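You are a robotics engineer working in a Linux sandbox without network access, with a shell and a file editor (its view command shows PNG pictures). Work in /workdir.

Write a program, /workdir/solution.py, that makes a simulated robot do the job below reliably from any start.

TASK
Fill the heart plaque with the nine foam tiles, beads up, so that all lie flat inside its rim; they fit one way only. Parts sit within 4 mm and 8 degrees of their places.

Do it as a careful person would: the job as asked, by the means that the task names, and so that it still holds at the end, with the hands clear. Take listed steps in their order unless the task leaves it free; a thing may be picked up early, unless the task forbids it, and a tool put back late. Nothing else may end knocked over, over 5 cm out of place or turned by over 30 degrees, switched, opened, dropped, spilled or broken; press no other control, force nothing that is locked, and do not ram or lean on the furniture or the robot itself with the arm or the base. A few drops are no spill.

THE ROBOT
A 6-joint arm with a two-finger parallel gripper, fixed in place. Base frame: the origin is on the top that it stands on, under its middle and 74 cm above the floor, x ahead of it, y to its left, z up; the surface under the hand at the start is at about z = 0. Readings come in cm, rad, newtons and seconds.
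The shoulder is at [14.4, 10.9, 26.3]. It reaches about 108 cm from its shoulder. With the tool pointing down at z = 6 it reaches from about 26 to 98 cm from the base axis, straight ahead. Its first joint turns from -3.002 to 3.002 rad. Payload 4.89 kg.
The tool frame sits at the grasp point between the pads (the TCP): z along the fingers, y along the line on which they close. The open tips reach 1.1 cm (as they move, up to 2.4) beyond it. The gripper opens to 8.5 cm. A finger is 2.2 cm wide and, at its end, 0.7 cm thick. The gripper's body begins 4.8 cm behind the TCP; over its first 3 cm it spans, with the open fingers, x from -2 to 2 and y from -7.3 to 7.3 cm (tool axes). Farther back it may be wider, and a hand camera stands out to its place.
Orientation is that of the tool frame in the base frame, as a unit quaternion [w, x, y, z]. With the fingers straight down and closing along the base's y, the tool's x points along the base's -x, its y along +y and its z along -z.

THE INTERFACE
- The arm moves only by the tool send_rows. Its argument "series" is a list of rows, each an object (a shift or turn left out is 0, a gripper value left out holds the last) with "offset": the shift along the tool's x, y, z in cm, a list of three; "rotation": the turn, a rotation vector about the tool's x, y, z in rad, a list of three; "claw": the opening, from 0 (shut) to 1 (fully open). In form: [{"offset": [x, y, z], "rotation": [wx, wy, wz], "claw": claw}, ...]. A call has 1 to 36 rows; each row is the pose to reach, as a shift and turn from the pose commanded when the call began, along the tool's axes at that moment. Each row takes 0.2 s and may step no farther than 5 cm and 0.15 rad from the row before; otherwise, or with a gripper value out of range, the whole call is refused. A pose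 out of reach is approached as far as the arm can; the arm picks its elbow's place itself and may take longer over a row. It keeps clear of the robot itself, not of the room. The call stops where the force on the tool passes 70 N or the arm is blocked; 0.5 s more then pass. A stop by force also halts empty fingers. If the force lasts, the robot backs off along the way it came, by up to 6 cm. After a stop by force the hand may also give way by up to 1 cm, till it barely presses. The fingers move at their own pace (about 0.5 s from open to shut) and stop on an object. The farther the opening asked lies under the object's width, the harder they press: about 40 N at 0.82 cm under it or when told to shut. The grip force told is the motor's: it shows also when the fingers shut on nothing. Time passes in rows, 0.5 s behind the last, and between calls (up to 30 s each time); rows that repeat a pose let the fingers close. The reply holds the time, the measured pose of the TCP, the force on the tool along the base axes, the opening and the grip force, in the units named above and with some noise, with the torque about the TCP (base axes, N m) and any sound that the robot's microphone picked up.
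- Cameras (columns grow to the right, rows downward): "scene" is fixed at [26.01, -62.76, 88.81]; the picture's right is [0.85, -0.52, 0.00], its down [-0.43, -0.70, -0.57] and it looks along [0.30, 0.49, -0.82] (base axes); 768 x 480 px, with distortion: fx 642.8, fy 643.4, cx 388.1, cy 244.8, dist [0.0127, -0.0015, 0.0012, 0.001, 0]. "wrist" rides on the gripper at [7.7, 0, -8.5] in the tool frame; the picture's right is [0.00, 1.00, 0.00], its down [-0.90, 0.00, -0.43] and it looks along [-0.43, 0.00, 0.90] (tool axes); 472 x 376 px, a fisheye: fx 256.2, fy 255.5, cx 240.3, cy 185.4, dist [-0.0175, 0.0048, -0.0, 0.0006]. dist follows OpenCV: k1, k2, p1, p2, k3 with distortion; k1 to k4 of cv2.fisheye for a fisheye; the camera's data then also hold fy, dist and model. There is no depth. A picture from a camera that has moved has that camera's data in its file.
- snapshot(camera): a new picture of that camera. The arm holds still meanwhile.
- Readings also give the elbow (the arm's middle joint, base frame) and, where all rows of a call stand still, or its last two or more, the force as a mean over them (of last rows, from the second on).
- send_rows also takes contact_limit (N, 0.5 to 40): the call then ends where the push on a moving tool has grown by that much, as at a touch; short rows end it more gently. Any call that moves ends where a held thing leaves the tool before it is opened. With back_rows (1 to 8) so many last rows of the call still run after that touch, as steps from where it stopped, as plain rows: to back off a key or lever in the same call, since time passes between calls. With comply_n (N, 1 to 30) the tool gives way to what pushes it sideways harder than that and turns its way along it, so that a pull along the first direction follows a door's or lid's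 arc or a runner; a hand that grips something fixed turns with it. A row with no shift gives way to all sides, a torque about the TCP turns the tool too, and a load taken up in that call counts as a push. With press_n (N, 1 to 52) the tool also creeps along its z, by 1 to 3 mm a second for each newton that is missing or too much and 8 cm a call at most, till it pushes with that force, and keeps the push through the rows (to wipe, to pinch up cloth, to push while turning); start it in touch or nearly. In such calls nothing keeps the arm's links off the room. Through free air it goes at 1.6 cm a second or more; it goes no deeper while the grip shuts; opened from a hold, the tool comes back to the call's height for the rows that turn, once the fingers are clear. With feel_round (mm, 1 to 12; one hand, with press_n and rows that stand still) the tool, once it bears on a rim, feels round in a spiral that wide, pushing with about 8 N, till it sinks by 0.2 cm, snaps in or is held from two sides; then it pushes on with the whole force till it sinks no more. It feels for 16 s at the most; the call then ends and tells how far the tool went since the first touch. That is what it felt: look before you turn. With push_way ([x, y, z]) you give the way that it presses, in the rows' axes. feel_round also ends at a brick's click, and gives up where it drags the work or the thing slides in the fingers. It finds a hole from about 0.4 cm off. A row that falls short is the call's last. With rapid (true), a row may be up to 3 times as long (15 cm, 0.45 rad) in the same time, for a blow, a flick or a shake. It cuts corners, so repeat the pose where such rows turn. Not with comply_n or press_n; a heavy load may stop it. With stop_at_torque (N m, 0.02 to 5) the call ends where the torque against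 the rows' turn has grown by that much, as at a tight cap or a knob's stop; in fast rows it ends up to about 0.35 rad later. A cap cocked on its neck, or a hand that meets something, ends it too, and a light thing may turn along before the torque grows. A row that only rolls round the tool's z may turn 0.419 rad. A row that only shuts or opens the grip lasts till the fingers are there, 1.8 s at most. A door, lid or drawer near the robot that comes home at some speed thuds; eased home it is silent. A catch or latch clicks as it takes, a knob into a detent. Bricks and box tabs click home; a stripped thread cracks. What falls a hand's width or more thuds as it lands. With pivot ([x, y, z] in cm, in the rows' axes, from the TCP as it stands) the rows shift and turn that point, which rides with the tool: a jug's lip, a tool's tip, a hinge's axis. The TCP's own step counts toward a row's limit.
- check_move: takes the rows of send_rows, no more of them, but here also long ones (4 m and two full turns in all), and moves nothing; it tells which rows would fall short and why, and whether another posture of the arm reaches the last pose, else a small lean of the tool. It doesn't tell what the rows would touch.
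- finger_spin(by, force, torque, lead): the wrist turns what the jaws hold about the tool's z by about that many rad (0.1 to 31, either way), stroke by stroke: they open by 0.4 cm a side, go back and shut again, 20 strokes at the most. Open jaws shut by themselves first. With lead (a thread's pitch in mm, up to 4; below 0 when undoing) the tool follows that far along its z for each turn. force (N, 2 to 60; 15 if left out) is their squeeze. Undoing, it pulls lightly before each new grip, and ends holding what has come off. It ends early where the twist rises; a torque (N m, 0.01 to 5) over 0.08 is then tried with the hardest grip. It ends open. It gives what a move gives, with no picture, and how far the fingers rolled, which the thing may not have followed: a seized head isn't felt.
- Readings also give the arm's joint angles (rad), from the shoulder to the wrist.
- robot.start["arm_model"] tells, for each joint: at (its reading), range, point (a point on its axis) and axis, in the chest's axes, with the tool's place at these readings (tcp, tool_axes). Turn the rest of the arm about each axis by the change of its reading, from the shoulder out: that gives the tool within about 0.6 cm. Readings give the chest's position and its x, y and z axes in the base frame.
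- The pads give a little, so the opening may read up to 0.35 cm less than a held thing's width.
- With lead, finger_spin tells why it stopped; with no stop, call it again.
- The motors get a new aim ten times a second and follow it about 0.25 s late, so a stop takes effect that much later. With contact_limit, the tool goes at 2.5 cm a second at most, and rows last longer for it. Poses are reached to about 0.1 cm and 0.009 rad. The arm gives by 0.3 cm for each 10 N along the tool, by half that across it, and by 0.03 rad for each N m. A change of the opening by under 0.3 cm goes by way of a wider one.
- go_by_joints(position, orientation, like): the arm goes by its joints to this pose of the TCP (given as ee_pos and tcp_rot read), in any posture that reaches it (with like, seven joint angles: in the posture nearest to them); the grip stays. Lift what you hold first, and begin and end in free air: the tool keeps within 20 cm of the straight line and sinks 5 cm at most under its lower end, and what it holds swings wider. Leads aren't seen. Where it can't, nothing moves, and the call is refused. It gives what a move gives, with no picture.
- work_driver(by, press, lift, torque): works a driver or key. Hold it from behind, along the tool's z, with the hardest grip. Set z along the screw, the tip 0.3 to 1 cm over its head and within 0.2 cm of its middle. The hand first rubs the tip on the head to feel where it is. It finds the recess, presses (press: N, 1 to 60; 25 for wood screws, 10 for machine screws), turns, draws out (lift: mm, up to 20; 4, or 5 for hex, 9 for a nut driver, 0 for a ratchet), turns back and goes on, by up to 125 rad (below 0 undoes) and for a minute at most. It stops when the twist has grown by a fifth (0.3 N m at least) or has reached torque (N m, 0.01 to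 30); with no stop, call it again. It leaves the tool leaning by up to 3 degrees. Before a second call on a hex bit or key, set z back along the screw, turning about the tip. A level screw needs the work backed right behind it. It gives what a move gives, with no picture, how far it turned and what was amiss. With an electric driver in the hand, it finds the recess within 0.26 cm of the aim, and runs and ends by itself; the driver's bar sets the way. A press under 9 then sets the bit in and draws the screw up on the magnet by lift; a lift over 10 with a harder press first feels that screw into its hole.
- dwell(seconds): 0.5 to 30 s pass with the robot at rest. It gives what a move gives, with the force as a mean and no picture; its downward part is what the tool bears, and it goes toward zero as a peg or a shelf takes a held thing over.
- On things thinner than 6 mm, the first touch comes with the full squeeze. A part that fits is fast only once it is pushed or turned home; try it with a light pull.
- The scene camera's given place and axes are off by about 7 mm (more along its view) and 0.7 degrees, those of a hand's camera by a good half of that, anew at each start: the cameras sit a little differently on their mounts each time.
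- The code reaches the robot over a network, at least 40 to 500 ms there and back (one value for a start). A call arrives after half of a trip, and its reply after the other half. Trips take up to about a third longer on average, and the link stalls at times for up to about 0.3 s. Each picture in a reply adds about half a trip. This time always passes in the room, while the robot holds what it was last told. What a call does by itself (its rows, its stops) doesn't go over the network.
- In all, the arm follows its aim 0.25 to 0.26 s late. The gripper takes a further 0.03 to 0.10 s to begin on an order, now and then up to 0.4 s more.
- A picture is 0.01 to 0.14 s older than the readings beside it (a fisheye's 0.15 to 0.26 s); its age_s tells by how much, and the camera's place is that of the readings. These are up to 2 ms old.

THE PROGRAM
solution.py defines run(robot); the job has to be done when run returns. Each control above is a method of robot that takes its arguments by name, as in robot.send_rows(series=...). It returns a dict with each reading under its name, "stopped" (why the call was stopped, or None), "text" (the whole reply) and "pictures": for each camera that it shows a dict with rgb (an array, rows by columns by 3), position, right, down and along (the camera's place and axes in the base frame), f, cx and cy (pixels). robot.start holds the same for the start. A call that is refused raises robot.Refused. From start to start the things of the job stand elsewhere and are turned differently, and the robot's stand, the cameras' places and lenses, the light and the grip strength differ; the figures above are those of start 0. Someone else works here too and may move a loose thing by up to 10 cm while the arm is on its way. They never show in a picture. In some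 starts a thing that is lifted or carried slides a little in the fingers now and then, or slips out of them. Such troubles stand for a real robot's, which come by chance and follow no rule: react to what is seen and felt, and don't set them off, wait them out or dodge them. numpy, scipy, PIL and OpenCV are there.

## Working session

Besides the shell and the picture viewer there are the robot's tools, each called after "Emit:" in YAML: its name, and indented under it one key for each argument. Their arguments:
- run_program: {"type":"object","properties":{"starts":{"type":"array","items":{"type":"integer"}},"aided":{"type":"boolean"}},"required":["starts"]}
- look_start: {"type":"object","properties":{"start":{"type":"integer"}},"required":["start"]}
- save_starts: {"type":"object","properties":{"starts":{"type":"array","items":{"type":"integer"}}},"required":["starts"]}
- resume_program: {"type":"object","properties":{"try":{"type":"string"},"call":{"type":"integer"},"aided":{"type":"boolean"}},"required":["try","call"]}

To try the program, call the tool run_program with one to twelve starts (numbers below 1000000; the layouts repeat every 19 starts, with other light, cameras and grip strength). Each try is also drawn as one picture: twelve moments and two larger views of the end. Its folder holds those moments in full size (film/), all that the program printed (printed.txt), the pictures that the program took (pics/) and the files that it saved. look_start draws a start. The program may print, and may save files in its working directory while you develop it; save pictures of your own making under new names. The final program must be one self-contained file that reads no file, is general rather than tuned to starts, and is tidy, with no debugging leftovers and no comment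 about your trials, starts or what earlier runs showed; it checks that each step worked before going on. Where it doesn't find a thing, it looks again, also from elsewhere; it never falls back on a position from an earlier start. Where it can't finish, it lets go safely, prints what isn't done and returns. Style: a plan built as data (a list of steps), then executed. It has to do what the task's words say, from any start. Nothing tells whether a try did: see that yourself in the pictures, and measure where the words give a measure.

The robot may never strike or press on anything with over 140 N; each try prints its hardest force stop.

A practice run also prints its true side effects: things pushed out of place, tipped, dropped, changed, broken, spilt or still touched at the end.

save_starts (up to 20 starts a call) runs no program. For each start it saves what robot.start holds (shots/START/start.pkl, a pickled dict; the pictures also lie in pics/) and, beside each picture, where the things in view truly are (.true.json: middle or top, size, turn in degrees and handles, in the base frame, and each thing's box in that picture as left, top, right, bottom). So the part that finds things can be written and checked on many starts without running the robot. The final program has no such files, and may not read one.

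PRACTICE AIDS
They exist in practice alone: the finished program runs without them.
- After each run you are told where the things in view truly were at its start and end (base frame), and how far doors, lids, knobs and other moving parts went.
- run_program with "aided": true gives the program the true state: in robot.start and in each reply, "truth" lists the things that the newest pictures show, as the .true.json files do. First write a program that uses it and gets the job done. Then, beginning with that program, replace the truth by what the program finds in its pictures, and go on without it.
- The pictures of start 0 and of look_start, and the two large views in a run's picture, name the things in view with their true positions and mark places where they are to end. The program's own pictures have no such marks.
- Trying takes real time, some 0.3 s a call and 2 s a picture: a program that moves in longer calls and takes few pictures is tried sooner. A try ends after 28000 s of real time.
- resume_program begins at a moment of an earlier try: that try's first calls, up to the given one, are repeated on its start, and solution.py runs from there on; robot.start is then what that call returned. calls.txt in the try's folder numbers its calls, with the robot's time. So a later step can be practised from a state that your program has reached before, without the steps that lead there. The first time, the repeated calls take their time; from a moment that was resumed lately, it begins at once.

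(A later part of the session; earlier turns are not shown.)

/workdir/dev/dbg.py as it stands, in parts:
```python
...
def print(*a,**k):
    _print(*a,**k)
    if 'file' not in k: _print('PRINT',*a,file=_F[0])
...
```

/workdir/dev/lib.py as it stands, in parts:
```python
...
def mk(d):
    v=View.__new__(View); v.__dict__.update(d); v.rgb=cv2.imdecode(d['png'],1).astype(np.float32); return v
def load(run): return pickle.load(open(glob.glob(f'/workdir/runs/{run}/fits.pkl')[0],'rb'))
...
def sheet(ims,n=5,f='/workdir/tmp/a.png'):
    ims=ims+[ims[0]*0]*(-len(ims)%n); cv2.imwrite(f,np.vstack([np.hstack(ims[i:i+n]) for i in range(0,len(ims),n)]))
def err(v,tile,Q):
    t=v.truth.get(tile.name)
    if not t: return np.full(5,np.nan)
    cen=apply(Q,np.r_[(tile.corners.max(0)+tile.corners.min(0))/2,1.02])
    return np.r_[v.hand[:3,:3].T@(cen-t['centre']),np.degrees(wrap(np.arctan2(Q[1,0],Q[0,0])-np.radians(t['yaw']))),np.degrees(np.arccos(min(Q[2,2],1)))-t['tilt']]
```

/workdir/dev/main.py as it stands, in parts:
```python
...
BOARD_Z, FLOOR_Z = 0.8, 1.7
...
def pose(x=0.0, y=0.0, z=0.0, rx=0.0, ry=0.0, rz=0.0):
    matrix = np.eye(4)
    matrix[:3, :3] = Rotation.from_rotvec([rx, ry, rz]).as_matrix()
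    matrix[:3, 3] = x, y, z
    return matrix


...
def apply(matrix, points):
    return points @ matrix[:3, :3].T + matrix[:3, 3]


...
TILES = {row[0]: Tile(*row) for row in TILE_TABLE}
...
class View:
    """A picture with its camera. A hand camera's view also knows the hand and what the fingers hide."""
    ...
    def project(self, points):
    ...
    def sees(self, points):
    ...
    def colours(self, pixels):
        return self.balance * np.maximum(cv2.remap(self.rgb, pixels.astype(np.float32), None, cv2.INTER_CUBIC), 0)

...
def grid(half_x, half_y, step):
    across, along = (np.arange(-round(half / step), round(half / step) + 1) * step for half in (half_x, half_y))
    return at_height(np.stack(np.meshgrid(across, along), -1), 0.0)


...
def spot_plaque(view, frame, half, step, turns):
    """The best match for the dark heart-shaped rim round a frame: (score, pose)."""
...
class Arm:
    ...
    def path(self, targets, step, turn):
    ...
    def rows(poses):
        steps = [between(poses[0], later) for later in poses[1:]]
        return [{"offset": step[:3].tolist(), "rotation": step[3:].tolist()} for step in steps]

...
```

Emit:
run_program:
  starts: [1,2,5,8,13,15,16,3]
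  aided: true

```text
start 1: the program ran to its end; ended at 531 s after 450 calls; force stops 0; side effects: none; picture: runs/009_start1/film.png
truly, at the start (base frame, cm): foam tile middle [33.2, 62.6, 1.8], turned -20.0 degrees; foam tile middle [-15.8, 48.4, 1.8], turned -10.0 degrees; foam tile middle [32.3, 80.8, 1.8], turned -105.0 degrees; foam tile middle [-5.8, 45.0, 1.8], turned -37.0 degrees; foam tile middle [42.0, 66.0, 1.8], turned 54.0 degrees; foam tile middle [-2.6, 61.3, 1.8], turned 157.0 degrees; foam tile middle [16.5, 37.7, 1.8], turned -105.0 degrees; foam tile middle [-8.6, 54.5, 1.8], turned -135.0 degrees; foam tile middle [4.5, 79.2, 1.0], turned 53.0 degrees; heart plaque middle [10.8, 53.6, 1.6], turned 45.0 degrees; heart mosaic board middle [10.6, 53.7, 0.8], turned 45.0 degrees
truly, at the end (base frame, cm): foam tile middle [5.4, 55.5, 2.7], turned 45.0 degrees; foam tile middle [9.1, 59.1, 2.7], turned 45.0 degrees; foam tile middle [2.6, 52.7, 2.7], turned 45.0 degrees; foam tile middle [12.2, 61.0, 2.7], turned 45.0 degrees; foam tile middle [6.3, 50.1, 2.7], turned 45.0 degrees; foam tile middle [9.9, 54.0, 2.7], turned 45.0 degrees; foam tile middle [14.2, 56.5, 2.7], turned 44.0 degrees; foam tile middle [11.4, 49.6, 2.7], turned 45.0 degrees; foam tile middle [14.9, 51.2, 2.7], turned 46.0 degrees; heart plaque middle [10.7, 53.6, 1.6], turned 45.0 degrees; heart mosaic board middle [10.6, 53.7, 0.8], turned 45.0 degrees
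green: the arm stopped: stopped in row 17: the held thing left the tool; the commanded pose is now the measured one
red: the fingers do not hold the bead (opening 0.0 cm)
All nine tiles lie flat in the heart.

start 2: the program ran to its end; ended at 623 s after 399 calls; force stops 0; side effects: none; picture: runs/009_start2/film.png
truly, at the start (base frame, cm): foam tile middle [64.2, 5.1, 1.0], turned -21.0 degrees; foam tile middle [38.8, -28.2, 1.5], turned 34.0 degrees; foam tile middle [68.9, -8.9, 1.6], turned 122.0 degrees; foam tile middle [33.7, 1.7, 1.8], turned 39.0 degrees; foam tile middle [48.8, -41.1, 1.0], turned -118.0 degrees; foam tile middle [53.3, 3.5, 1.8], turned -58.0 degrees; foam tile middle [41.3, 6.8, 1.8], turned -145.0 degrees; foam tile middle [63.9, -41.5, 1.8], turned 153.0 degrees; foam tile middle [75.2, -46.2, 1.8], turned 170.0 degrees; heart plaque middle [53.6, -17.8, 1.6], turned -45.0 degrees; heart mosaic board middle [53.7, -17.7, 0.8], turned -45.0 degrees
truly, at the end (base frame, cm): foam tile middle [55.5, -12.4, 2.7], turned -45.0 degrees; foam tile middle [59.1, -16.2, 2.7], turned -44.0 degrees; foam tile middle [52.7, -9.7, 2.7], turned -45.0 degrees; foam tile middle [61.0, -19.3, 2.7], turned -45.0 degrees; foam tile middle [50.1, -13.4, 2.7], turned -45.0 degrees; foam tile middle [54.0, -17.0, 2.7], turned -45.0 degrees; foam tile middle [56.5, -21.3, 2.7], turned -45.0 degrees; foam tile middle [49.7, -18.4, 2.7], turned -45.0 degrees; foam tile middle [51.2, -22.0, 2.7], turned -45.0 degrees; heart plaque middle [53.7, -17.8, 1.6], turned -45.0 degrees; heart mosaic board middle [53.7, -17.7, 0.8], turned -45.0 degrees
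All nine tiles lie flat in the heart.

start 5: the program ran to its end; ended at 504 s after 428 calls; force stops 0; side effects: none; picture: runs/009_start5/film.png
truly, at the start (base frame, cm): foam tile middle [68.8, -24.8, 1.8], turned -103.0 degrees; foam tile middle [30.7, -1.3, 1.8], turned -105.0 degrees; foam tile middle [81.9, -39.5, 1.8], turned -170.0 degrees; foam tile middle [37.0, -22.4, 1.8], turned 78.0 degrees; foam tile middle [64.8, -45.3, 1.8], turned -106.0 degrees; foam tile middle [44.5, 8.4, 1.8], turned -69.0 degrees; foam tile middle [65.0, 4.7, 1.0], turned 172.0 degrees; foam tile middle [68.7, -8.8, 1.6], turned -80.0 degrees; foam tile middle [47.9, -36.2, 1.6], turned -34.0 degrees; heart mosaic board middle [53.7, -17.7, 0.8], turned -45.0 degrees
truly, at the end (base frame, cm): foam tile middle [55.5, -12.5, 2.7], turned -45.0 degrees; foam tile middle [58.9, -16.2, 2.7], turned -45.0 degrees; foam tile middle [52.7, -9.7, 2.7], turned -46.0 degrees; foam tile middle [60.8, -19.3, 2.7], turned -45.0 degrees; foam tile middle [50.0, -13.3, 2.7], turned -46.0 degrees; foam tile middle [53.9, -17.0, 2.7], turned -45.0 degrees; foam tile middle [56.3, -21.3, 2.7], turned -45.0 degrees; foam tile middle [49.5, -18.3, 2.7], turned -45.0 degrees; foam tile middle [51.1, -21.8, 2.7], turned -46.0 degrees; heart plaque middle [53.5, -17.8, 1.6], turned -46.0 degrees; heart mosaic board middle [53.7, -17.7, 0.8], turned -45.0 degrees
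white: the tile does not sink to the plaque's floor
All nine tiles lie flat in the heart.

start 8: the program ran to its end; ended at 490 s after 443 calls; force stops 0; side effects: none; picture: runs/009_start8/film.png
truly, at the start (base frame, cm): foam tile middle [49.8, 41.9, 1.8], turned -26.0 degrees; foam tile middle [39.2, 15.2, 1.8], turned -45.0 degrees; foam tile middle [68.2, 38.4, 1.8], turned 11.0 degrees; foam tile middle [2.4, 31.3, 1.8], turned 17.0 degrees; foam tile middle [64.7, 16.6, 1.8], turned 68.0 degrees; foam tile middle [13.9, 44.6, 1.8], turned 83.0 degrees; foam tile middle [19.9, 35.4, 1.8], turned 136.0 degrees; foam tile middle [55.8, 25.7, 1.8], turned -88.0 degrees; foam tile middle [50.3, 13.6, 1.6], turned -159.0 degrees; heart mosaic board middle [35.5, 30.5, 0.8], turned 0.0 degrees; heart plaque middle [35.5, 30.3, 1.6], turned 0.0 degrees
truly, at the end (base frame, cm): foam tile middle [33.2, 35.4, 2.7], turned -2.0 degrees; foam tile middle [38.3, 35.1, 2.7], turned -1.0 degrees; foam tile middle [29.1, 35.4, 2.7], turned -1.0 degrees; foam tile middle [41.8, 34.2, 2.7], turned -1.0 degrees; foam tile middle [29.9, 30.8, 2.7], turned -2.0 degrees; foam tile middle [35.2, 31.0, 2.7], turned -2.0 degrees; foam tile middle [39.9, 29.7, 2.7], turned -2.0 degrees; foam tile middle [33.0, 27.0, 2.7], turned -1.0 degrees; foam tile middle [36.5, 25.5, 2.7], turned -1.0 degrees; heart plaque middle [35.4, 30.2, 1.6], turned -1.0 degrees; heart mosaic board middle [35.5, 30.5, 0.8], turned 0.0 degrees
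yellow: the fingers do not hold the bead (opening 0.0 cm)
pink: the tile is no longer where it was seen
All nine tiles lie flat in the heart.

start 13: the program ran to its end; ended at 525 s after 457 calls; force stops 0; side effects: none; picture: runs/009_start13/film.png
truly, at the start (base frame, cm): foam tile middle [55.4, -31.5, 1.8], turned 144.0 degrees; foam tile middle [22.5, 21.1, 1.8], turned -135.0 degrees; foam tile middle [79.8, -18.3, 1.8], turned -49.0 degrees; foam tile middle [32.2, -13.4, 1.6], turned -32.0 degrees; foam tile middle [39.7, -17.5, 1.8], turned -33.0 degrees; foam tile middle [23.2, -0.5, 1.8], turned -51.0 degrees; foam tile middle [51.2, 11.6, 1.8], turned -69.0 degrees; foam tile middle [65.0, 2.5, 1.6], turned 48.0 degrees; foam tile middle [68.3, -22.6, 1.8], turned 107.0 degrees; white paper pad middle [42.1, 40.7, 1.5], turned -46.0 degrees; heart plaque middle [46.5, -3.7, 1.6], turned -45.0 degrees; heart mosaic board middle [46.7, -3.5, 0.8], turned -45.0 degrees; blue paper pad middle [30.1, 52.7, 1.1], turned -46.0 degrees
truly, at the end (base frame, cm): foam tile middle [48.4, 1.7, 2.7], turned -44.0 degrees; foam tile middle [52.0, -2.1, 2.7], turned -45.0 degrees; foam tile middle [45.6, 4.5, 2.7], turned -45.0 degrees; foam tile middle [53.8, -5.2, 2.7], turned -45.0 degrees; foam tile middle [43.0, 0.7, 2.7], turned -45.0 degrees; foam tile middle [46.9, -2.9, 2.7], turned -45.0 degrees; foam tile middle [49.2, -7.0, 2.7], turned -45.0 degrees; foam tile middle [42.6, -4.3, 2.7], turned -45.0 degrees; foam tile middle [44.2, -7.8, 2.7], turned -45.0 degrees; heart plaque middle [46.5, -3.6, 1.6], turned -45.0 degrees; heart mosaic board middle [46.7, -3.5, 0.8], turned -45.0 degrees
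All nine tiles lie flat in the heart.

start 15: the program ran to its end; ended at 492 s after 434 calls; force stops 0; side effects: none; picture: runs/009_start15/film.png
truly, at the start (base frame, cm): foam tile middle [79.0, 37.6, 1.8], turned -11.0 degrees; foam tile middle [17.4, 27.7, 1.8], turned 119.0 degrees; foam tile middle [80.4, 26.8, 1.8], turned -26.0 degrees; foam tile middle [34.8, 9.0, 1.0], turned 8.0 degrees; foam tile middle [52.4, 44.5, 1.8], turned 155.0 degrees; foam tile middle [27.8, 19.1, 1.8], turned 141.0 degrees; foam tile middle [26.8, 41.7, 1.8], turned -116.0 degrees; foam tile middle [49.4, 8.0, 1.0], turned -57.0 degrees; foam tile middle [59.9, 14.9, 1.8], turned 155.0 degrees; heart plaque middle [45.5, 30.3, 1.6], turned 0.0 degrees; heart mosaic board middle [45.5, 30.5, 0.8], turned 0.0 degrees
truly, at the end (base frame, cm): foam tile middle [43.2, 35.5, 2.7], turned 0.0 degrees; foam tile middle [48.3, 35.3, 2.7], turned 0.0 degrees; foam tile middle [39.2, 35.5, 2.7], turned 0.0 degrees; foam tile middle [51.8, 34.4, 2.7], turned 0.0 degrees; foam tile middle [39.9, 31.0, 2.7], turned 0.0 degrees; foam tile middle [45.2, 31.1, 2.7], turned -1.0 degrees; foam tile middle [50.0, 29.8, 2.7], turned 0.0 degrees; foam tile middle [43.2, 27.1, 2.7], turned -1.0 degrees; foam tile middle [46.7, 25.6, 2.7], turned -1.0 degrees; heart plaque middle [45.5, 30.4, 1.6], turned 0.0 degrees; heart mosaic board middle [45.5, 30.5, 0.8], turned 0.0 degrees
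pink: the tile is no longer where it was seen
blue: the tile does not sink to the plaque's floor
All nine tiles lie flat in the heart.

start 16: the program ran to its end; ended at 536 s after 436 calls; force stops 0; side effects: none; picture: runs/009_start16/film.png
truly, at the start (base frame, cm): foam tile middle [3.4, 69.8, 1.7], turned 63.0 degrees; foam tile middle [-11.9, 43.4, 1.8], turned -127.0 degrees; foam tile middle [18.3, 83.6, 1.8], turned -90.0 degrees; foam tile middle [-5.4, 49.5, 1.8], turned 89.0 degrees; foam tile middle [37.4, 44.7, 1.0], turned -139.0 degrees; foam tile middle [-9.0, 72.6, 1.0], turned 42.0 degrees; foam tile middle [16.9, 32.6, 1.0], turned 140.0 degrees; foam tile middle [31.0, 62.7, 1.8], turned -41.0 degrees; foam tile middle [23.7, 46.2, 1.8], turned 153.0 degrees; heart plaque middle [14.3, 57.1, 1.6], turned 45.0 degrees; heart mosaic board middle [14.1, 57.3, 0.8], turned 45.0 degrees
truly, at the end (base frame, cm): foam tile middle [9.0, 59.1, 2.7], turned 45.0 degrees; foam tile middle [12.7, 62.5, 2.7], turned 45.0 degrees; foam tile middle [6.1, 56.2, 2.7], turned 45.0 degrees; foam tile middle [15.8, 64.4, 2.7], turned 44.0 degrees; foam tile middle [9.8, 53.6, 2.7], turned 44.0 degrees; foam tile middle [13.5, 57.3, 2.7], turned 45.0 degrees; foam tile middle [17.8, 59.9, 2.7], turned 44.0 degrees; foam tile middle [14.9, 53.1, 2.7], turned 45.0 degrees; foam tile middle [18.4, 54.6, 2.7], turned 45.0 degrees; heart plaque middle [14.2, 57.1, 1.6], turned 45.0 degrees; heart mosaic board middle [14.1, 57.3, 0.8], turned 45.0 degrees
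yellow: the tile is no longer where it was seen
All nine tiles lie flat in the heart.

start 3: the program ran to its end; ended at 521 s after 408 calls; force stops 0; side effects: none; picture: runs/009_start3/film.png
truly, at the start (base frame, cm): foam tile middle [4.2, 73.2, 1.5], turned 166.0 degrees; foam tile middle [-17.1, 40.0, 1.8], turned -35.0 degrees; foam tile middle [17.5, 61.4, 1.8], turned 46.0 degrees; foam tile middle [5.9, 29.3, 1.8], turned -19.0 degrees; foam tile middle [29.6, 42.6, 1.0], turned 50.0 degrees; foam tile middle [-3.8, 41.0, 1.8], turned 166.0 degrees; foam tile middle [19.8, 37.0, 1.4], turned -121.0 degrees; foam tile middle [15.1, 78.9, 1.8], turned 47.0 degrees; foam tile middle [36.0, 58.7, 1.8], turned 132.0 degrees; heart plaque middle [7.2, 50.0, 1.6], turned 45.0 degrees; heart mosaic board middle [7.1, 50.2, 0.8], turned 45.0 degrees
truly, at the end (base frame, cm): foam tile middle [1.9, 52.0, 2.7], turned 44.0 degrees; foam tile middle [5.7, 55.4, 2.7], turned 45.0 degrees; foam tile middle [-0.9, 49.2, 2.7], turned 44.0 degrees; foam tile middle [8.7, 57.3, 2.7], turned 45.0 degrees; foam tile middle [2.7, 46.5, 2.7], turned 44.0 degrees; foam tile middle [6.4, 50.2, 2.7], turned 44.0 degrees; foam tile middle [10.7, 52.8, 2.7], turned 45.0 degrees; foam tile middle [7.8, 46.0, 2.7], turned 45.0 degrees; foam tile middle [11.3, 47.4, 2.7], turned 44.0 degrees; heart plaque middle [7.2, 50.0, 1.6], turned 44.0 degrees; heart mosaic board middle [7.1, 50.2, 0.8], turned 45.0 degrees
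All nine tiles lie flat in the heart.
```

```bash
cd /workdir; for r in 1 8; do echo == $r; grep -B5 -A8 -E "PRINT.*(left the tool|do not hold)" runs/009_start$r/debug.txt | grep -v snap | cut -c1-200; done; for r in 5 15; do echo == $r; grep -B52 -A14 -E "PRINT.*(sink)" runs/009_start$r/debug.txt | grep -E "fit_tile|HELD|stopped|PRINT|triang" | cut -c1-160; done
```

```text
== 1
  #33 t47.6 n9 5 [-0.002  0.037  1.84 ]  -> [-5.85, 44.84, 4.07] F [0.6, -0.3, 0.8] w 2.39 0.0  
  #34 t49.0 n3  [] 0.0 -> [-5.83, 44.76, 4.08] F [-0.1, 0.6, 0.9] w 1.21 34.7  
roomiest_entry [-0.41 -0.14  0.    0.    0.    0.  ]
  #35 t50.4 n4  [-0.026 -0.011 -3.87 ]  -> [-5.84, 44.75, 7.83] F [-0.3, 0.3, 0.8] w 1.21 34.8  
  #36 t54.8 n17  [-10.943  21.305  -0.144]  -> [12.32, 60.42, 7.9] F [-0.7, -0.6, -0.2] w 0.0 27.7 stopped in row 17: the held thing left the tool; the commanded pose is 
PRINT green: the arm stopped: stopped in row 17: the held thing left the tool; the commanded pose is now the measured one
  #37 t56.3 n3  [] 0.28 -> [12.32, 60.42, 7.9] F [-0.8, -0.2, -0.1] w 2.41 0.1  
  #38 t57.5 n3  [-0.011  0.012 -2.   ]  -> [12.32, 60.39, 9.91] F [-0.3, 0.1, 0.3] w 2.41 0.1  
  #40 t59.2 n5  [-6.025  3.527 -0.528]  -> [12.13, 67.38, 10.5] F [0.2, -0.6, 0.8] w 2.41 0.0  
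spot_tile ('green', [(0.85, [10.9, 59.6])])
  #43 t61.4 n5  [ 1.275 -6.189  0.016]  -> [17.01, 63.3, 10.44] F [0.5, 0.3, 0.1] w 2.41 0.1  
  #46 t63.3 n5  [ 5.15   3.578 -0.034]  -> [11.42, 60.53, 10.59] F [0.7, 0.5, -0.5] w 2.41 0.0  
--
  #203 t247.9 n3  [-0.048 -0.014  1.07 ]  -> [33.14, 62.6, 5.79] F [-0.3, 0.6, 0.8] w 2.4 0.1  
fit_tile red 0.99 at [33.157 62.583  0.837] tilt 0.6 | ERR [0.042 0.02  0.057] yaw -0.2 truetilt 0
  #205 t250.6 n9 5 [-0.026 -0.045  1.78 ]  -> [33.22, 62.53, 4.08] F [-0.5, -0.7, 0.2] w 2.4 0.1  
  #206 t252.0 n3  [] 0.0 -> [33.21, 62.53, 4.08] F [0.2, -0.1, -0.1] w 0.0 28.1  
PRINT red: the fingers do not hold the bead (opening 0.0 cm)
  #207 t253.8 n3  [] 0.28 -> [33.21, 62.53, 4.08] F [-0.4, 0.7, 0.6] w 2.41 0.1  
  #208 t255.1 n3  [ 0.008  0.001 -2.   ]  -> [33.23, 62.53, 6.08] F [0.2, 0.5, 0.5] w 2.41 0.0  
  #210 t257.2 n7  [-5.958  3.513 -4.443]  -> [38.48, 67.07, 10.49] F [0.0, 0.1, 0.5] w 2.41 0.0  
spot_tile ('red', [(0.34, [26.9, 61.5])])
  #213 t259.4 n5  [ 6.645  0.535 -0.01 ]  -> [31.84, 66.33, 10.54] F [-0.6, -0.4, -0.5] w 2.41 0.0  
spot_tile ('red', [(0.85, [26.7, 61.6])])
== 8
fit_tile yellow 0.97 at [39.196 15.406  0.821] tilt 0.4 | ERR [-0.027  0.031  0.041] yaw -0.3 truetilt 0
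  #74 t91.1 n9 5 [0.014 0.027 1.84 ]  -> [39.15, 15.32, 3.84] F [-0.1, 0.3, -0.6] w 2.41 0.0  
  #75 t92.5 n3  [] 0.0 -> [39.15, 15.32, 3.85] F [0.9, 0.1, -0.1] w 1.2 35.6  
roomiest_entry [-0.28 -0.57  0.    0.    0.    0.  ]
  #76 t93.8 n4  [-0.016  0.005 -3.87 ]  -> [39.01, 15.32, 7.74] F [-0.3, 0.3, -0.5] w 0.0 28.4  
PRINT yellow: the fingers do not hold the bead (opening 0.0 cm)
  #77 t95.2 n3  [] 0.28 -> [39.1, 15.32, 7.74] F [-0.2, 0.0, -0.6] w 2.36 0.0  
  #78 t96.4 n3  [-0.008  0.003 -2.   ]  -> [39.09, 15.42, 9.74] F [0.3, -0.6, -0.5] w 2.36 0.0  
  #80 t98.3 n6  [-5.902  3.583 -0.73 ]  -> [35.59, 21.32, 10.28] F [-0.6, -0.1, 0.9] w 2.36 0.0  
spot_tile ('yellow', [(0.84, [39.2, 15.4])])
  #83 t100.2 n5  [-0.1   -7.086 -0.22 ]  -> [42.62, 21.17, 10.62] F [0.4, 0.8, 1.4] w 2.36 0.1  
  #86 t102.0 n5  [4.74  3.429 0.13 ]  -> [39.13, 16.56, 10.49] F [-0.5, -1.1, 0.5] w 2.36 0.0  
== 5
triangulate_tile white 0.92 at [ 47.914 -35.716   0.784] tilt 16.3 | ERR [-0.003 -0.08   0.094] yaw 1.2 truetilt 11
fit_tile white 0.79 at [ 47.893 -35.78    0.78 ] tilt 0.0 | ERR [0.075 0.105 0.2  ] yaw -1.0 truetilt 11
fit_tile white 0.95 at [ 47.956 -35.796   0.753] tilt 13.1 | ERR [ 0.001 -0.085  0.104] yaw -0.4 truetilt 11
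fit_tile white 0.86 in plaque [ 0.046  0.159  3.221  0.009  0.004 -0.001] | ERR [-0.036 -0.073  0.118] yaw 0.1 truetilt 7
fit_tile white 0.89 in plaque [ 0.07   0.126  3.139 -0.077 -0.061  0.013] | ERR [-0.021 -0.003  0.065] yaw 1.0 truetilt 7
HELD [ 0.092 -0.04   3.189] change [ 0.058 -0.04   0.003] [ 0.001  0.    -0.002]
fit_tile white 0.86 in plaque [ 0.181  0.13   1.502 -0.008 -0.006 -0.004] | ERR [ 0.024 -0.16   0.106] yaw -0.1 truetilt 8
fit_tile white 0.83 in plaque [ 0.229  0.065  1.461 -0.099 -0.07   0.009] | ERR [ 0.036 -0.126  0.092] yaw 0.9 truetilt 8
HELD [ 0.086 -0.042  3.189] change [-0.005 -0.002  0.   ] [0.    0.    0.004]
  #363 t442.8 n15 4 [-0.009 -0.02   1.421]  -> [51.13, -21.51, 5.32] F [-0.3, 0.7, 0.1] w 1.25 41.4 stopped in row 5: the force on the tool changed by as much a
fit_tile white 0.87 in plaque [-0.067  0.136  1.491 -0.001 -0.001  0.003] | ERR [-0.044 -0.114  0.192] yaw -0.6 truetilt 7
fit_tile white 0.84 in plaque [-0.018  0.072  1.448 -0.093 -0.065  0.017] | ERR [-0.031 -0.079  0.177] yaw 0.3 truetilt 7
HELD [ 0.087 -0.048  3.19 ] change [ 0.001 -0.006  0.001] [ 0.  0. -0.]
  #370 t451.4 n14 4 [-0.025 -0.022  1.38 ]  -> [51.08, -21.45, 5.31] F [-0.2, -0.4, 0.8] w 1.25 41.6 stopped in row 7: the force on the tool changed by as much 
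fit_tile white 0.88 in plaque [-0.004  0.139  1.53  -0.007  0.001 -0.   ] | ERR [ 0.001 -0.148  0.132] yaw -0.9 truetilt 7
fit_tile white 0.85 in plaque [ 0.036  0.083  1.483 -0.094 -0.058  0.012] | ERR [ 0.014 -0.11   0.111] yaw 0.0 truetilt 7
HELD [ 0.087 -0.048  3.19 ] change [0.001 0.    0.001] [0.    0.    0.002]
  #376 t459.0 n15 4 [-0.035  0.003  1.46 ]  -> [51.1, -21.46, 5.31] F [0.0, -0.1, -0.1] w 1.25 41.9 stopped in row 8: the force on the tool changed by as much a
PRINT white: the tile does not sink to the plaque's floor
  #377 t460.1 n30 3 [-0.009 -0.007  2.91 ]  -> [51.1, -21.46, 5.31] F [-0.1, 0.1, 0.8] w 1.25 41.8 stopped in row 2: the force on the tool changed by as much as
fit_tile green 0.91 in plaque [ 0.003  0.157 -0.     0.     0.     0.022] | ERR [ 0.065 -0.012  0.   ] yaw 0.4 truetilt 0
fit_tile yellow 0.86 in plaque [-0.032  0.08  -0.     0.     0.     0.011] | ERR [-0.002  0.045  0.   ] yaw -0.3 truetilt 0
fit_tile pink 0.93 in plaque [ 0.154  0.162 -0.     0.     0.     0.01 ] | ERR [0.048 0.007 0.   ] yaw -0.3 truetilt 0
== 15
triangulate_tile blue 0.97 at [80.406 26.675  0.832] tilt 0.2 | ERR [-0.026 -0.055  0.052] yaw 0.1 truetilt 0
fit_tile blue 0.97 at [80.411 26.676  0.8  ] tilt 0.0 | ERR [-0.019 -0.057  0.02 ] yaw 0.1 truetilt 0
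fit_tile blue 0.99 at [80.408 26.699  0.826] tilt 0.3 | ERR [-0.017 -0.036  0.046] yaw 0.2 truetilt 0
fit_tile blue 0.95 in plaque [ 0.343 -0.284  2.982  0.003  0.003  0.006] | ERR [0.014 0.016 0.002] yaw 0.3 truetilt 1
fit_tile blue 0.95 in plaque [ 0.346 -0.283  2.994  0.014  0.006  0.001] | ERR [0.021 0.006 0.014] yaw 0.1 truetilt 1
HELD [-0.094 -0.012  3.249] change [-0.033 -0.012 -0.001] [ 0.001 -0.001 -0.01 ]
fit_tile blue 0.82 in plaque [ 0.39  -0.279  1.526 -0.001 -0.002  0.005] | ERR [-0.035  0.02   0.046] yaw 0.3 truetilt 1
fit_tile blue 0.96 in plaque [ 0.595 -0.391  1.958 -0.007 -0.009  0.007] | ERR [ 0.163 -0.085  0.477] yaw 0.4 truetilt 1
HELD [ 0.125 -0.011  2.813] change [ 0.219  0.001 -0.436] [-0.002  0.007 -0.001]
  #176 t211.2 n15 4 [0.035 0.002 1.486]  -> [39.61, 35.01, 4.99] F [-0.2, 0.0, 0.1] w 1.24 44.1 stopped in row 7: the force on the tool changed by as much as wa
fit_tile blue 0.91 in plaque [ 0.325 -0.261  1.366  0.004 -0.001 -0.003] | ERR [ 0.183 -0.148  0.386] yaw -0.2 truetilt 1
fit_tile blue 0.96 in plaque [ 0.159 -0.159  1.057  0.011  0.009 -0.003] | ERR [ 0.028 -0.054  0.077] yaw -0.2 truetilt 1
HELD [ 0.162 -0.006  2.823] change [0.037 0.005 0.01 ] [0.    0.001 0.004]
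  #184 t220.2 n15 4 [0.045 0.014 1.447]  -> [39.46, 35.18, 5.0] F [0.6, 1.0, 0.1] w 1.24 43.6 stopped in row 7: the force on the tool changed by as much as was 
fit_tile blue 0.84 in plaque [ 0.276 -0.149  1.382  0.001  0.003 -0.005] | ERR [ 0.233 -0.148  0.402] yaw 0.7 truetilt 1
fit_tile blue 0.90 in plaque [ 0.1   -0.05   0.999  0.008  0.017 -0.006] | ERR [ 0.071 -0.057  0.02 ] yaw 0.6 truetilt 1
HELD [ 0.136 -0.008  2.827] change [-0.026 -0.003  0.004] [ 0.     0.    -0.002]
  #193 t230.2 n15 4 [0.025 0.015 1.413]  -> [39.51, 35.13, 4.97] F [0.8, 0.0, 0.6] w 1.24 43.3 stopped in row 6: the force on the tool changed by as much as was
PRINT blue: the tile does not sink to the plaque's floor
  #194 t231.4 n26 3 [ 0.012 -0.014  2.57 ]  -> [39.52, 35.13, 4.97] F [-0.5, 0.1, 0.3] w 1.24 43.2 stopped in row 3: the force on the tool changed by as much as
fit_tile green 1.00 in plaque [ 0.031  0.084  0.     0.    -0.     0.006] | ERR [-0.052  0.053  0.02 ] yaw 0.3 truetilt 0
fit_tile yellow 0.88 in plaque [ 0.104  0.043  0.     0.    -0.     0.009] | ERR [0.018 0.076 0.02 ] yaw 0.5 truetilt 0
fit_tile pink 0.97 in plaque [ 0.185  0.11  -0.     0.    -0.     0.004] | ERR [0.022 0.05  0.02 ] yaw 0.2 truetilt 0
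```

```bash
cd /workdir/dev && cat > e4.py <<'E'
from lib import *
import os
for run in sorted(glob.glob('/workdir/runs/'+sys.argv[1])):
    run=os.path.basename(run); L=load(run); rows={}
    for f,who,vs,name,a,k,r,pl,laid in L:
        if who=='in_hand': rows.setdefault(vs[0]['n'],[]).append((vs,name,a,r))
    print(run,len(rows),np.mean([x[0][3][0] for x in rows.values()]))
    for n,x in rows.items():
        v=mk(x[0][0][0]); t=TILES[x[0][1]]; e=err(v,t,x[0][2][0]); e1=err(v,t,x[0][3][1])
        if np.any(np.abs(e)>[.13,.13,.16,1.5,2.5]) or np.any(np.abs(e1)>[.13,.13,.16,1.5,2.5]) or x[0][3][0]<0.7:
            print('  ',n,t.name,'prior',e.round(2),'firm',round(x[0][3][0],2),e1.round(2),'slid',round(x[-1][3][0],2),err(v,t,x[-1][3][1]).round(2))
E
python3 e4.py '009*'
```

```text
009_start1 18 0.938711398239371
   58 green prior [ 0.03  0.04 -0.16  0.36 -0.82] firm 0.9 [ 0.    0.06 -0.16  0.26 -0.83] slid 0.93 [ 0.11  0.08 -0.35  0.17  0.21]
009_start13 21 0.9546996803718244
   158 pink prior [-0.13 -0.01 -0.01  1.66 -1.91] firm 0.96 [-0.13 -0.04 -0.01  1.19 -1.8 ] slid 0.97 [-0.09 -0.04 -0.09  1.23 -1.22]
009_start15 20 0.9281258413068947
   178 blue prior [ 0.19  0.03 -0.4   0.06 -0.75] firm 0.91 [ 0.23  0.04 -0.39 -0.16 -0.77] slid 0.96 [ 0.05  0.03 -0.08 -0.17 -0.19]
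   186 blue prior [ 0.3   0.01 -0.41  0.59 -0.77] firm 0.84 [ 0.27  0.01 -0.41  0.68 -0.79] slid 0.9 [ 0.09  0.01 -0.02  0.65  0.06]
009_start16 18 0.901648008508276
   96 yellow prior [-0.03  0.03 -0.53  0.12  0.27] firm 0.52 [ 0.11 -0.01 -0.53 -2.18  0.25] slid 0.98 [ 0.01  0.04 -0.03  0.29  0.43]
   217 red prior [ 0.01  0.   -0.09 -6.83 -0.67] firm 0.93 [ 0.01  0.04 -0.09 -0.59 -0.7 ] slid 0.93 [-0.03  0.03 -0.03 -0.46 -0.87]
009_start2 18 0.9323993270124205
009_start3 18 0.9399511918766135
009_start5 20 0.9255706774924164
   356 white prior [ 0.02  0.06 -0.12 -0.03 -6.41] firm 0.86 [ 0.08  0.01 -0.12  0.08 -6.42] slid 0.89 [ 0.01  0.02 -0.07  1.03 -1.36]
   358 white prior [ 0.15 -0.07 -0.1   0.18 -7.44] firm 0.86 [ 0.15 -0.07 -0.1  -0.05 -7.42] slid 0.83 [ 0.11 -0.07 -0.09  0.91 -1.03]
   365 white prior [ 0.12  0.02 -0.19 -0.64 -6.91] firm 0.87 [ 0.12  0.01 -0.19 -0.63 -6.89] slid 0.84 [ 0.09  0.01 -0.18  0.31 -0.49]
   372 white prior [ 0.14 -0.04 -0.13 -0.72 -6.58] firm 0.88 [ 0.14 -0.04 -0.13 -0.85 -6.57] slid 0.85 [ 0.1  -0.04 -0.11  0.04 -0.69]
009_start8 18 0.9226202541034154
   394 white prior [ 0.12  0.04 -0.19  0.29 -0.86] firm 0.9 [ 0.13  0.04 -0.18  0.17 -0.81] slid 0.87 [ 0.16  0.04 -0.15  1.18  6.47]
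```

```bash
cd /workdir && ls runs/009_start8 runs/009_start8/film; cat runs/009_start8/printed.txt; tail -3 runs/009_start8/calls.txt; du -sh runs/009_start8; cd dev; cat > v2.py <<'E'
from lib import *
ims=[]
for i in (0,1,7,8,11,13,14,16,12):
    s=pickle.load(open(f'../shots/{i}/start.pkl','rb')); v=View(s['pictures']['scene'])
    sc,P=spot_plaque(v,pose(40,0,FLOOR_Z),70,0.3,np.arange(0,6.28,0.08)); print(i,sc)
    pts=apply(P,grid(80,50,0.25)+[0,0,-FLOOR_Z]); im=(v.colours(v.project(pts))*v.sees(pts)[...,None]).clip(0,255).astype(np.uint8)[::-1,:,::-1].copy()
    im[::40,::4]=(0,0,255); im[::4,::40]=(0,0,255); ims.append(im)
sheet(ims,3)
E
python3 v2.py
```

```text
runs/009_start8:
calls.txt
debug.txt
film
film.png
fits.pkl
pics
printed.txt
solution.py

runs/009_start8/film:
00_0s.png
01_28s.png
02_52s.png
03_76s.png
04_98s.png
05_126s.png
06_167s.png
07_207s.png
08_257s.png
09_320s.png
10_398s.png
11_490s.png
yellow: the fingers do not hold the bead (opening 0.0 cm)
pink: the tile is no longer where it was seen
All nine tiles lie flat in the heart.
441 487.8 s send_rows
442 487.8 s snapshot
443 490.2 s send_rows
53M	runs/009_start8
0 0.8029732710408735
1 0.8041812245359998
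7 0.6843179852531338
8 0.7347789929902931
11 0.8100692349154256
13 0.7897697438574934
14 0.7759274347664421
16 0.7900745776768288
12 0.7774717281737031
```

View /workdir/tmp/a.png

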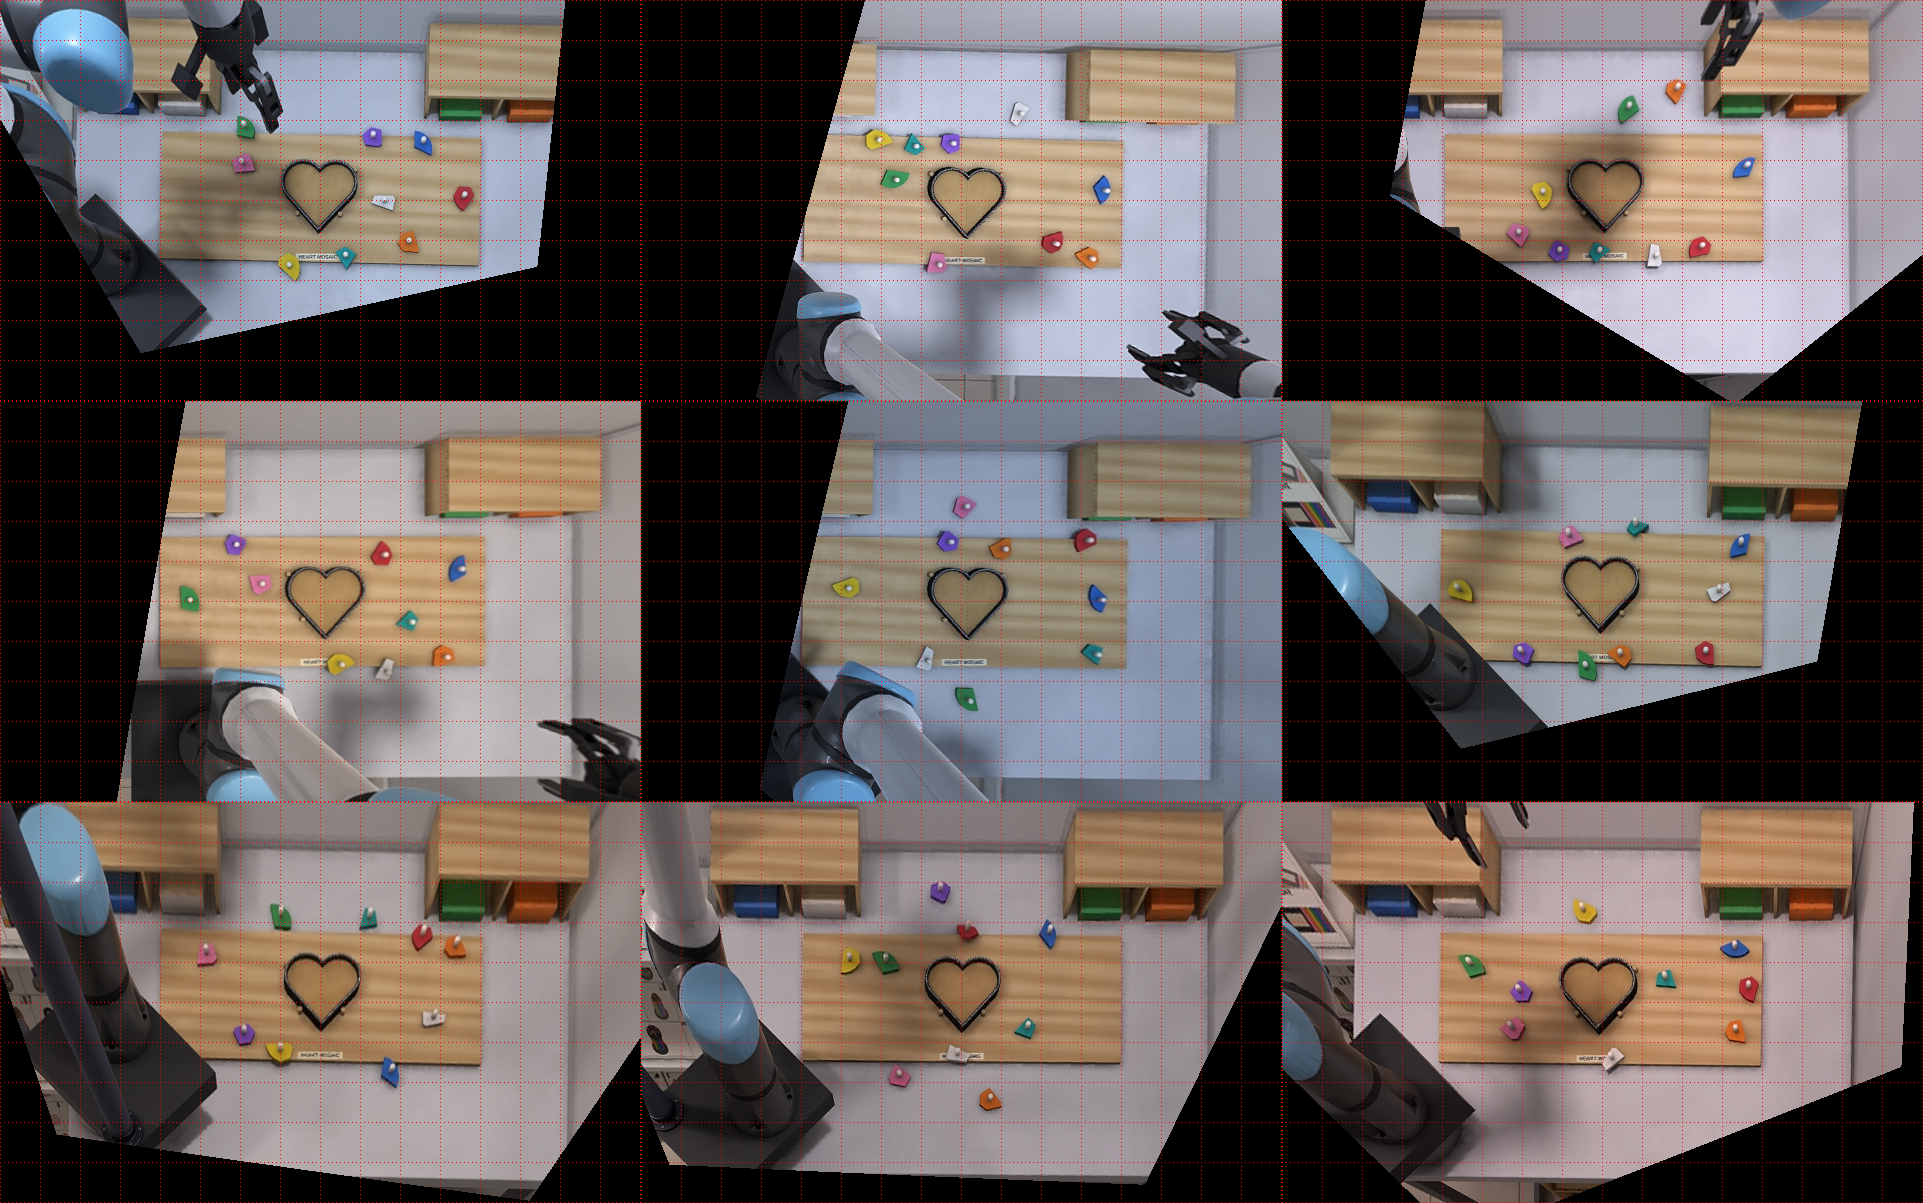

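```bash
cd /workdir && grep -hE "spot_tile \('white|triangulate_tile white" runs/009*/debug.txt | cut -c1-150; grep -h "triangulate_tile" runs/009*/debug.txt | awk '{print $3,$2}' | sort | head -8; grep -h "spot_plaque" runs/009*/debug.txt | cut -c24-28 | tr '\n' ' '; echo; grep -h fit_rim runs/009*/debug.txt | sed 's/.*float64(//' | sort -n | head -12 | tr '\n' ' '; grep -h "  check" runs/009*/debug.txt | cut -c1-220 | head -20; for r in runs/009*; do tail -12 $r/debug.txt | grep fit_tile | awk '{printf "%s ",$3}'; echo; done
```

```text
spot_tile ('white', [(0.81, [3.7, 77.3]), (0.62, [10.1, 14.2]), (0.61, [4.6, 7.8]), (0.58, [7.4, 11.2])])
spot_tile ('white', [(0.72, [4.2, 78.4]), (0.51, [-19.8, 48.8]), (0.44, [6.5, 74.0]), (0.43, [7.7, 77.2])])
spot_tile ('white', [(0.89, [4.0, 79.0])])
triangulate_tile white 0.93 at [ 4.16  79.101  0.162] tilt 5.1 | ERR [0.061 0.003 0.149] yaw 0.8 truetilt 0
spot_tile ('white', [(0.91, [14.6, 51.2])])
triangulate_tile white 0.97 in plaque [ 0.028 -0.024  0.05   0.001 -0.012  0.008] | ERR [0.026 0.011 0.063] yaw -0.4 truetilt 0
spot_tile ('white', [(0.89, [68.6, -22.7]), (0.69, [40.0, 35.6]), (0.64, [7.8, 10.4]), (0.64, [16.8, -0.3])])
spot_tile ('white', [(0.42, [35.6, -17.0]), (0.41, [68.4, -1.0]), (0.38, [50.0, 17.5]), (0.38, [45.3, -26.5])])
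spot_tile ('white', [(0.85, [68.2, -22.9])])
triangulate_tile white 0.95 at [ 68.138 -22.898   0.97 ] tilt 5.5 | ERR [-0.049 -0.096  0.215] yaw 0.6 truetilt 0
spot_tile ('white', [(0.92, [44.3, -7.4])])
triangulate_tile white 0.96 in plaque [ 0.092  0.107  0.096  0.007  0.014 -0.001] | ERR [-0.001 -0.014  0.111] yaw -0.2 truetilt 0
spot_tile ('white', [(0.81, [61.1, 13.8]), (0.71, [3.1, 0.2]), (0.7, [15.7, 1.2]), (0.59, [4.0, 15.5])])
spot_tile ('white', [(0.87, [60.1, 14.5]), (0.49, [51.0, 13.0]), (0.39, [55.9, 47.5]), (0.38, [65.7, 13.3])])
spot_tile ('white', [(0.89, [60.0, 14.5])])
triangulate_tile white 0.94 at [59.973 14.573  0.975] tilt 4.2 | ERR [-0.015 -0.091  0.216] yaw -0.0 truetilt 0
spot_tile ('white', [(0.92, [46.5, 25.8])])
triangulate_tile white 0.98 in plaque [ 0.002 -0.073  0.07  -0.004  0.003 -0.001] | ERR [0.018 0.005 0.091] yaw 0.5 truetilt 0
spot_tile ('white', [(0.91, [23.7, 44.8]), (0.75, [-27.7, 44.6]), (0.72, [-23.5, 48.8]), (0.64, [0.3, 6.4])])
spot_tile ('white', [(0.88, [23.9, 45.8]), (0.45, [-15.6, 51.9]), (0.44, [-0.9, 66.6]), (0.42, [30.3, 49.0])])
spot_tile ('white', [(0.88, [23.9, 45.9])])
triangulate_tile white 0.90 at [23.838 45.859  0.93 ] tilt 3.7 | ERR [0.007 0.023 0.128] yaw 0.1 truetilt 0
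spot_tile ('white', [(0.95, [18.1, 54.6])])
triangulate_tile white 0.94 in plaque [ 0.012 -0.011  0.089  0.002  0.004  0.007] | ERR [0.038 0.035 0.098] yaw 0.2 truetilt 0
spot_tile ('white', [(0.92, [75.2, -47.1]), (0.71, [53.9, 26.2]), (0.68, [53.0, 21.7]), (0.67, [48.6, 9.1])])
spot_tile ('white', [(0.5, [53.1, -41.4]), (0.5, [48.4, -37.5]), (0.5, [42.6, -28.1]), (0.43, [35.6, -26.5])])
spot_tile ('white', [(0.92, [75.4, -46.5])])
triangulate_tile white 0.95 at [ 75.417 -46.461   0.984] tilt 5.2 | ERR [ 0.081 -0.071  0.229] yaw 0.5 truetilt 0
spot_tile ('white', [(0.9, [51.2, -21.6])])
triangulate_tile white 0.97 in plaque [-0.007 -0.009 -0.021  0.007 -0.005  0.002] | ERR [-0.017  0.054 -0.011] yaw 0.2 truetilt 0
spot_tile ('white', [(0.8, [38.0, 59.5]), (0.63, [-8.6, 0.7]), (0.6, [-4.9, 13.7]), (0.58, [16.7, 38.0])])
spot_tile ('white', [(0.89, [36.1, 58.3]), (0.6, [25.1, 43.9]), (0.45, [1.3, 68.4]), (0.42, [15.7, 36.1])])
spot_tile ('white', [(0.88, [36.0, 58.3])])
triangulate_tile white 0.95 at [35.988 58.311  0.917] tilt 5.4 | ERR [-0.018  0.03   0.102] yaw 0.1 truetilt 0
spot_tile ('white', [(0.91, [11.0, 47.4])])
triangulate_tile white 0.99 in plaque [ 0.015 -0.029  0.002 -0.003 -0.001 -0.003] | ERR [ 0.032  0.038 -0.007] yaw -0.0 truetilt 0
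spot_tile ('white', [(0.64, [47.9, -34.8]), (0.63, [46.8, 25.6]), (0.63, [14.8, 2.0]), (0.6, [42.2, 30.3])])
spot_tile ('white', [(0.81, [47.9, -35.8]), (0.46, [81.4, -20.7]), (0.43, [44.1, -32.5]), (0.4, [51.9, -40.3])])
spot_tile ('white', [(0.87, [48.0, -35.8])])
triangulate_tile white 0.92 at [ 47.914 -35.716   0.784] tilt 16.3 | ERR [-0.003 -0.08   0.094] yaw 1.2 truetilt 11
spot_tile ('white', [(0.9, [51.1, -21.5])])
triangulate_tile white 0.93 in plaque [ 0.006  0.157  0.024  0.     0.001 -0.008] | ERR [ 0.016 -0.033  0.024] yaw -0.3 truetilt 0
spot_tile ('white', [(0.84, [50.4, 14.4]), (0.71, [9.6, 6.8]), (0.68, [13.8, 12.5]), (0.62, [23.5, 7.5])])
spot_tile ('white', [(0.53, [50.7, 13.6]), (0.45, [45.7, 13.5]), (0.38, [8.4, 48.6]), (0.37, [56.6, 26.0])])
spot_tile ('white', [(0.9, [50.6, 13.7])])
triangulate_tile white 0.93 at [50.582 13.688  0.701] tilt 14.8 | ERR [-0.017 -0.072  0.116] yaw 0.0 truetilt 14
spot_tile ('white', [(0.89, [36.3, 25.9])])
triangulate_tile white 0.97 in plaque [-0.076  0.03   0.084 -0.004 -0.018  0.001] | ERR [-0.029  0.064  0.099] yaw -0.2 truetilt 0
0.75 purple
0.78 purple
0.79 orange
0.79 purple
0.82 purple
0.82 red
0.83 purple
0.84 purple
(0.8) (0.75 (0.63 (0.79 (0.73 (0.58 (0.72 (0.62 (0.46 (0.79 (0.59 (0.55 (0.8) (0.71 (0.62 (0.79 (0.7) (0.64 (0.76 (0.71 (0.56 (0.73 (0.69 (0.62 
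48.0)) 48.0)) 49.5)) 50.0)) 51.0)) 52.0)) 55.0)) 55.5)) 56.5)) 57.0)) 60.0)) 60.5)) 0.97 0.96 0.95 0.94 0.84 0.92 0.96 0.91 0.94 
0.97 0.88 0.95 0.96 0.96 0.90 0.82 0.98 0.94 
0.99 0.92 0.98 0.99 0.98 0.97 0.85 0.97 0.99 
0.98 0.95 0.92 0.93 0.82 0.97 0.96 0.92 0.80 
0.97 0.89 0.90 0.95 0.91 0.93 0.91 0.96 0.74 
0.97 0.87 0.96 0.99 0.95 0.79 0.79 0.80 0.96 
0.92 0.91 0.95 0.96 0.82 0.93 0.96 0.95 0.90 
0.95 0.89 0.94 0.88 0.84 0.89 0.86 0.94 0.94 
```

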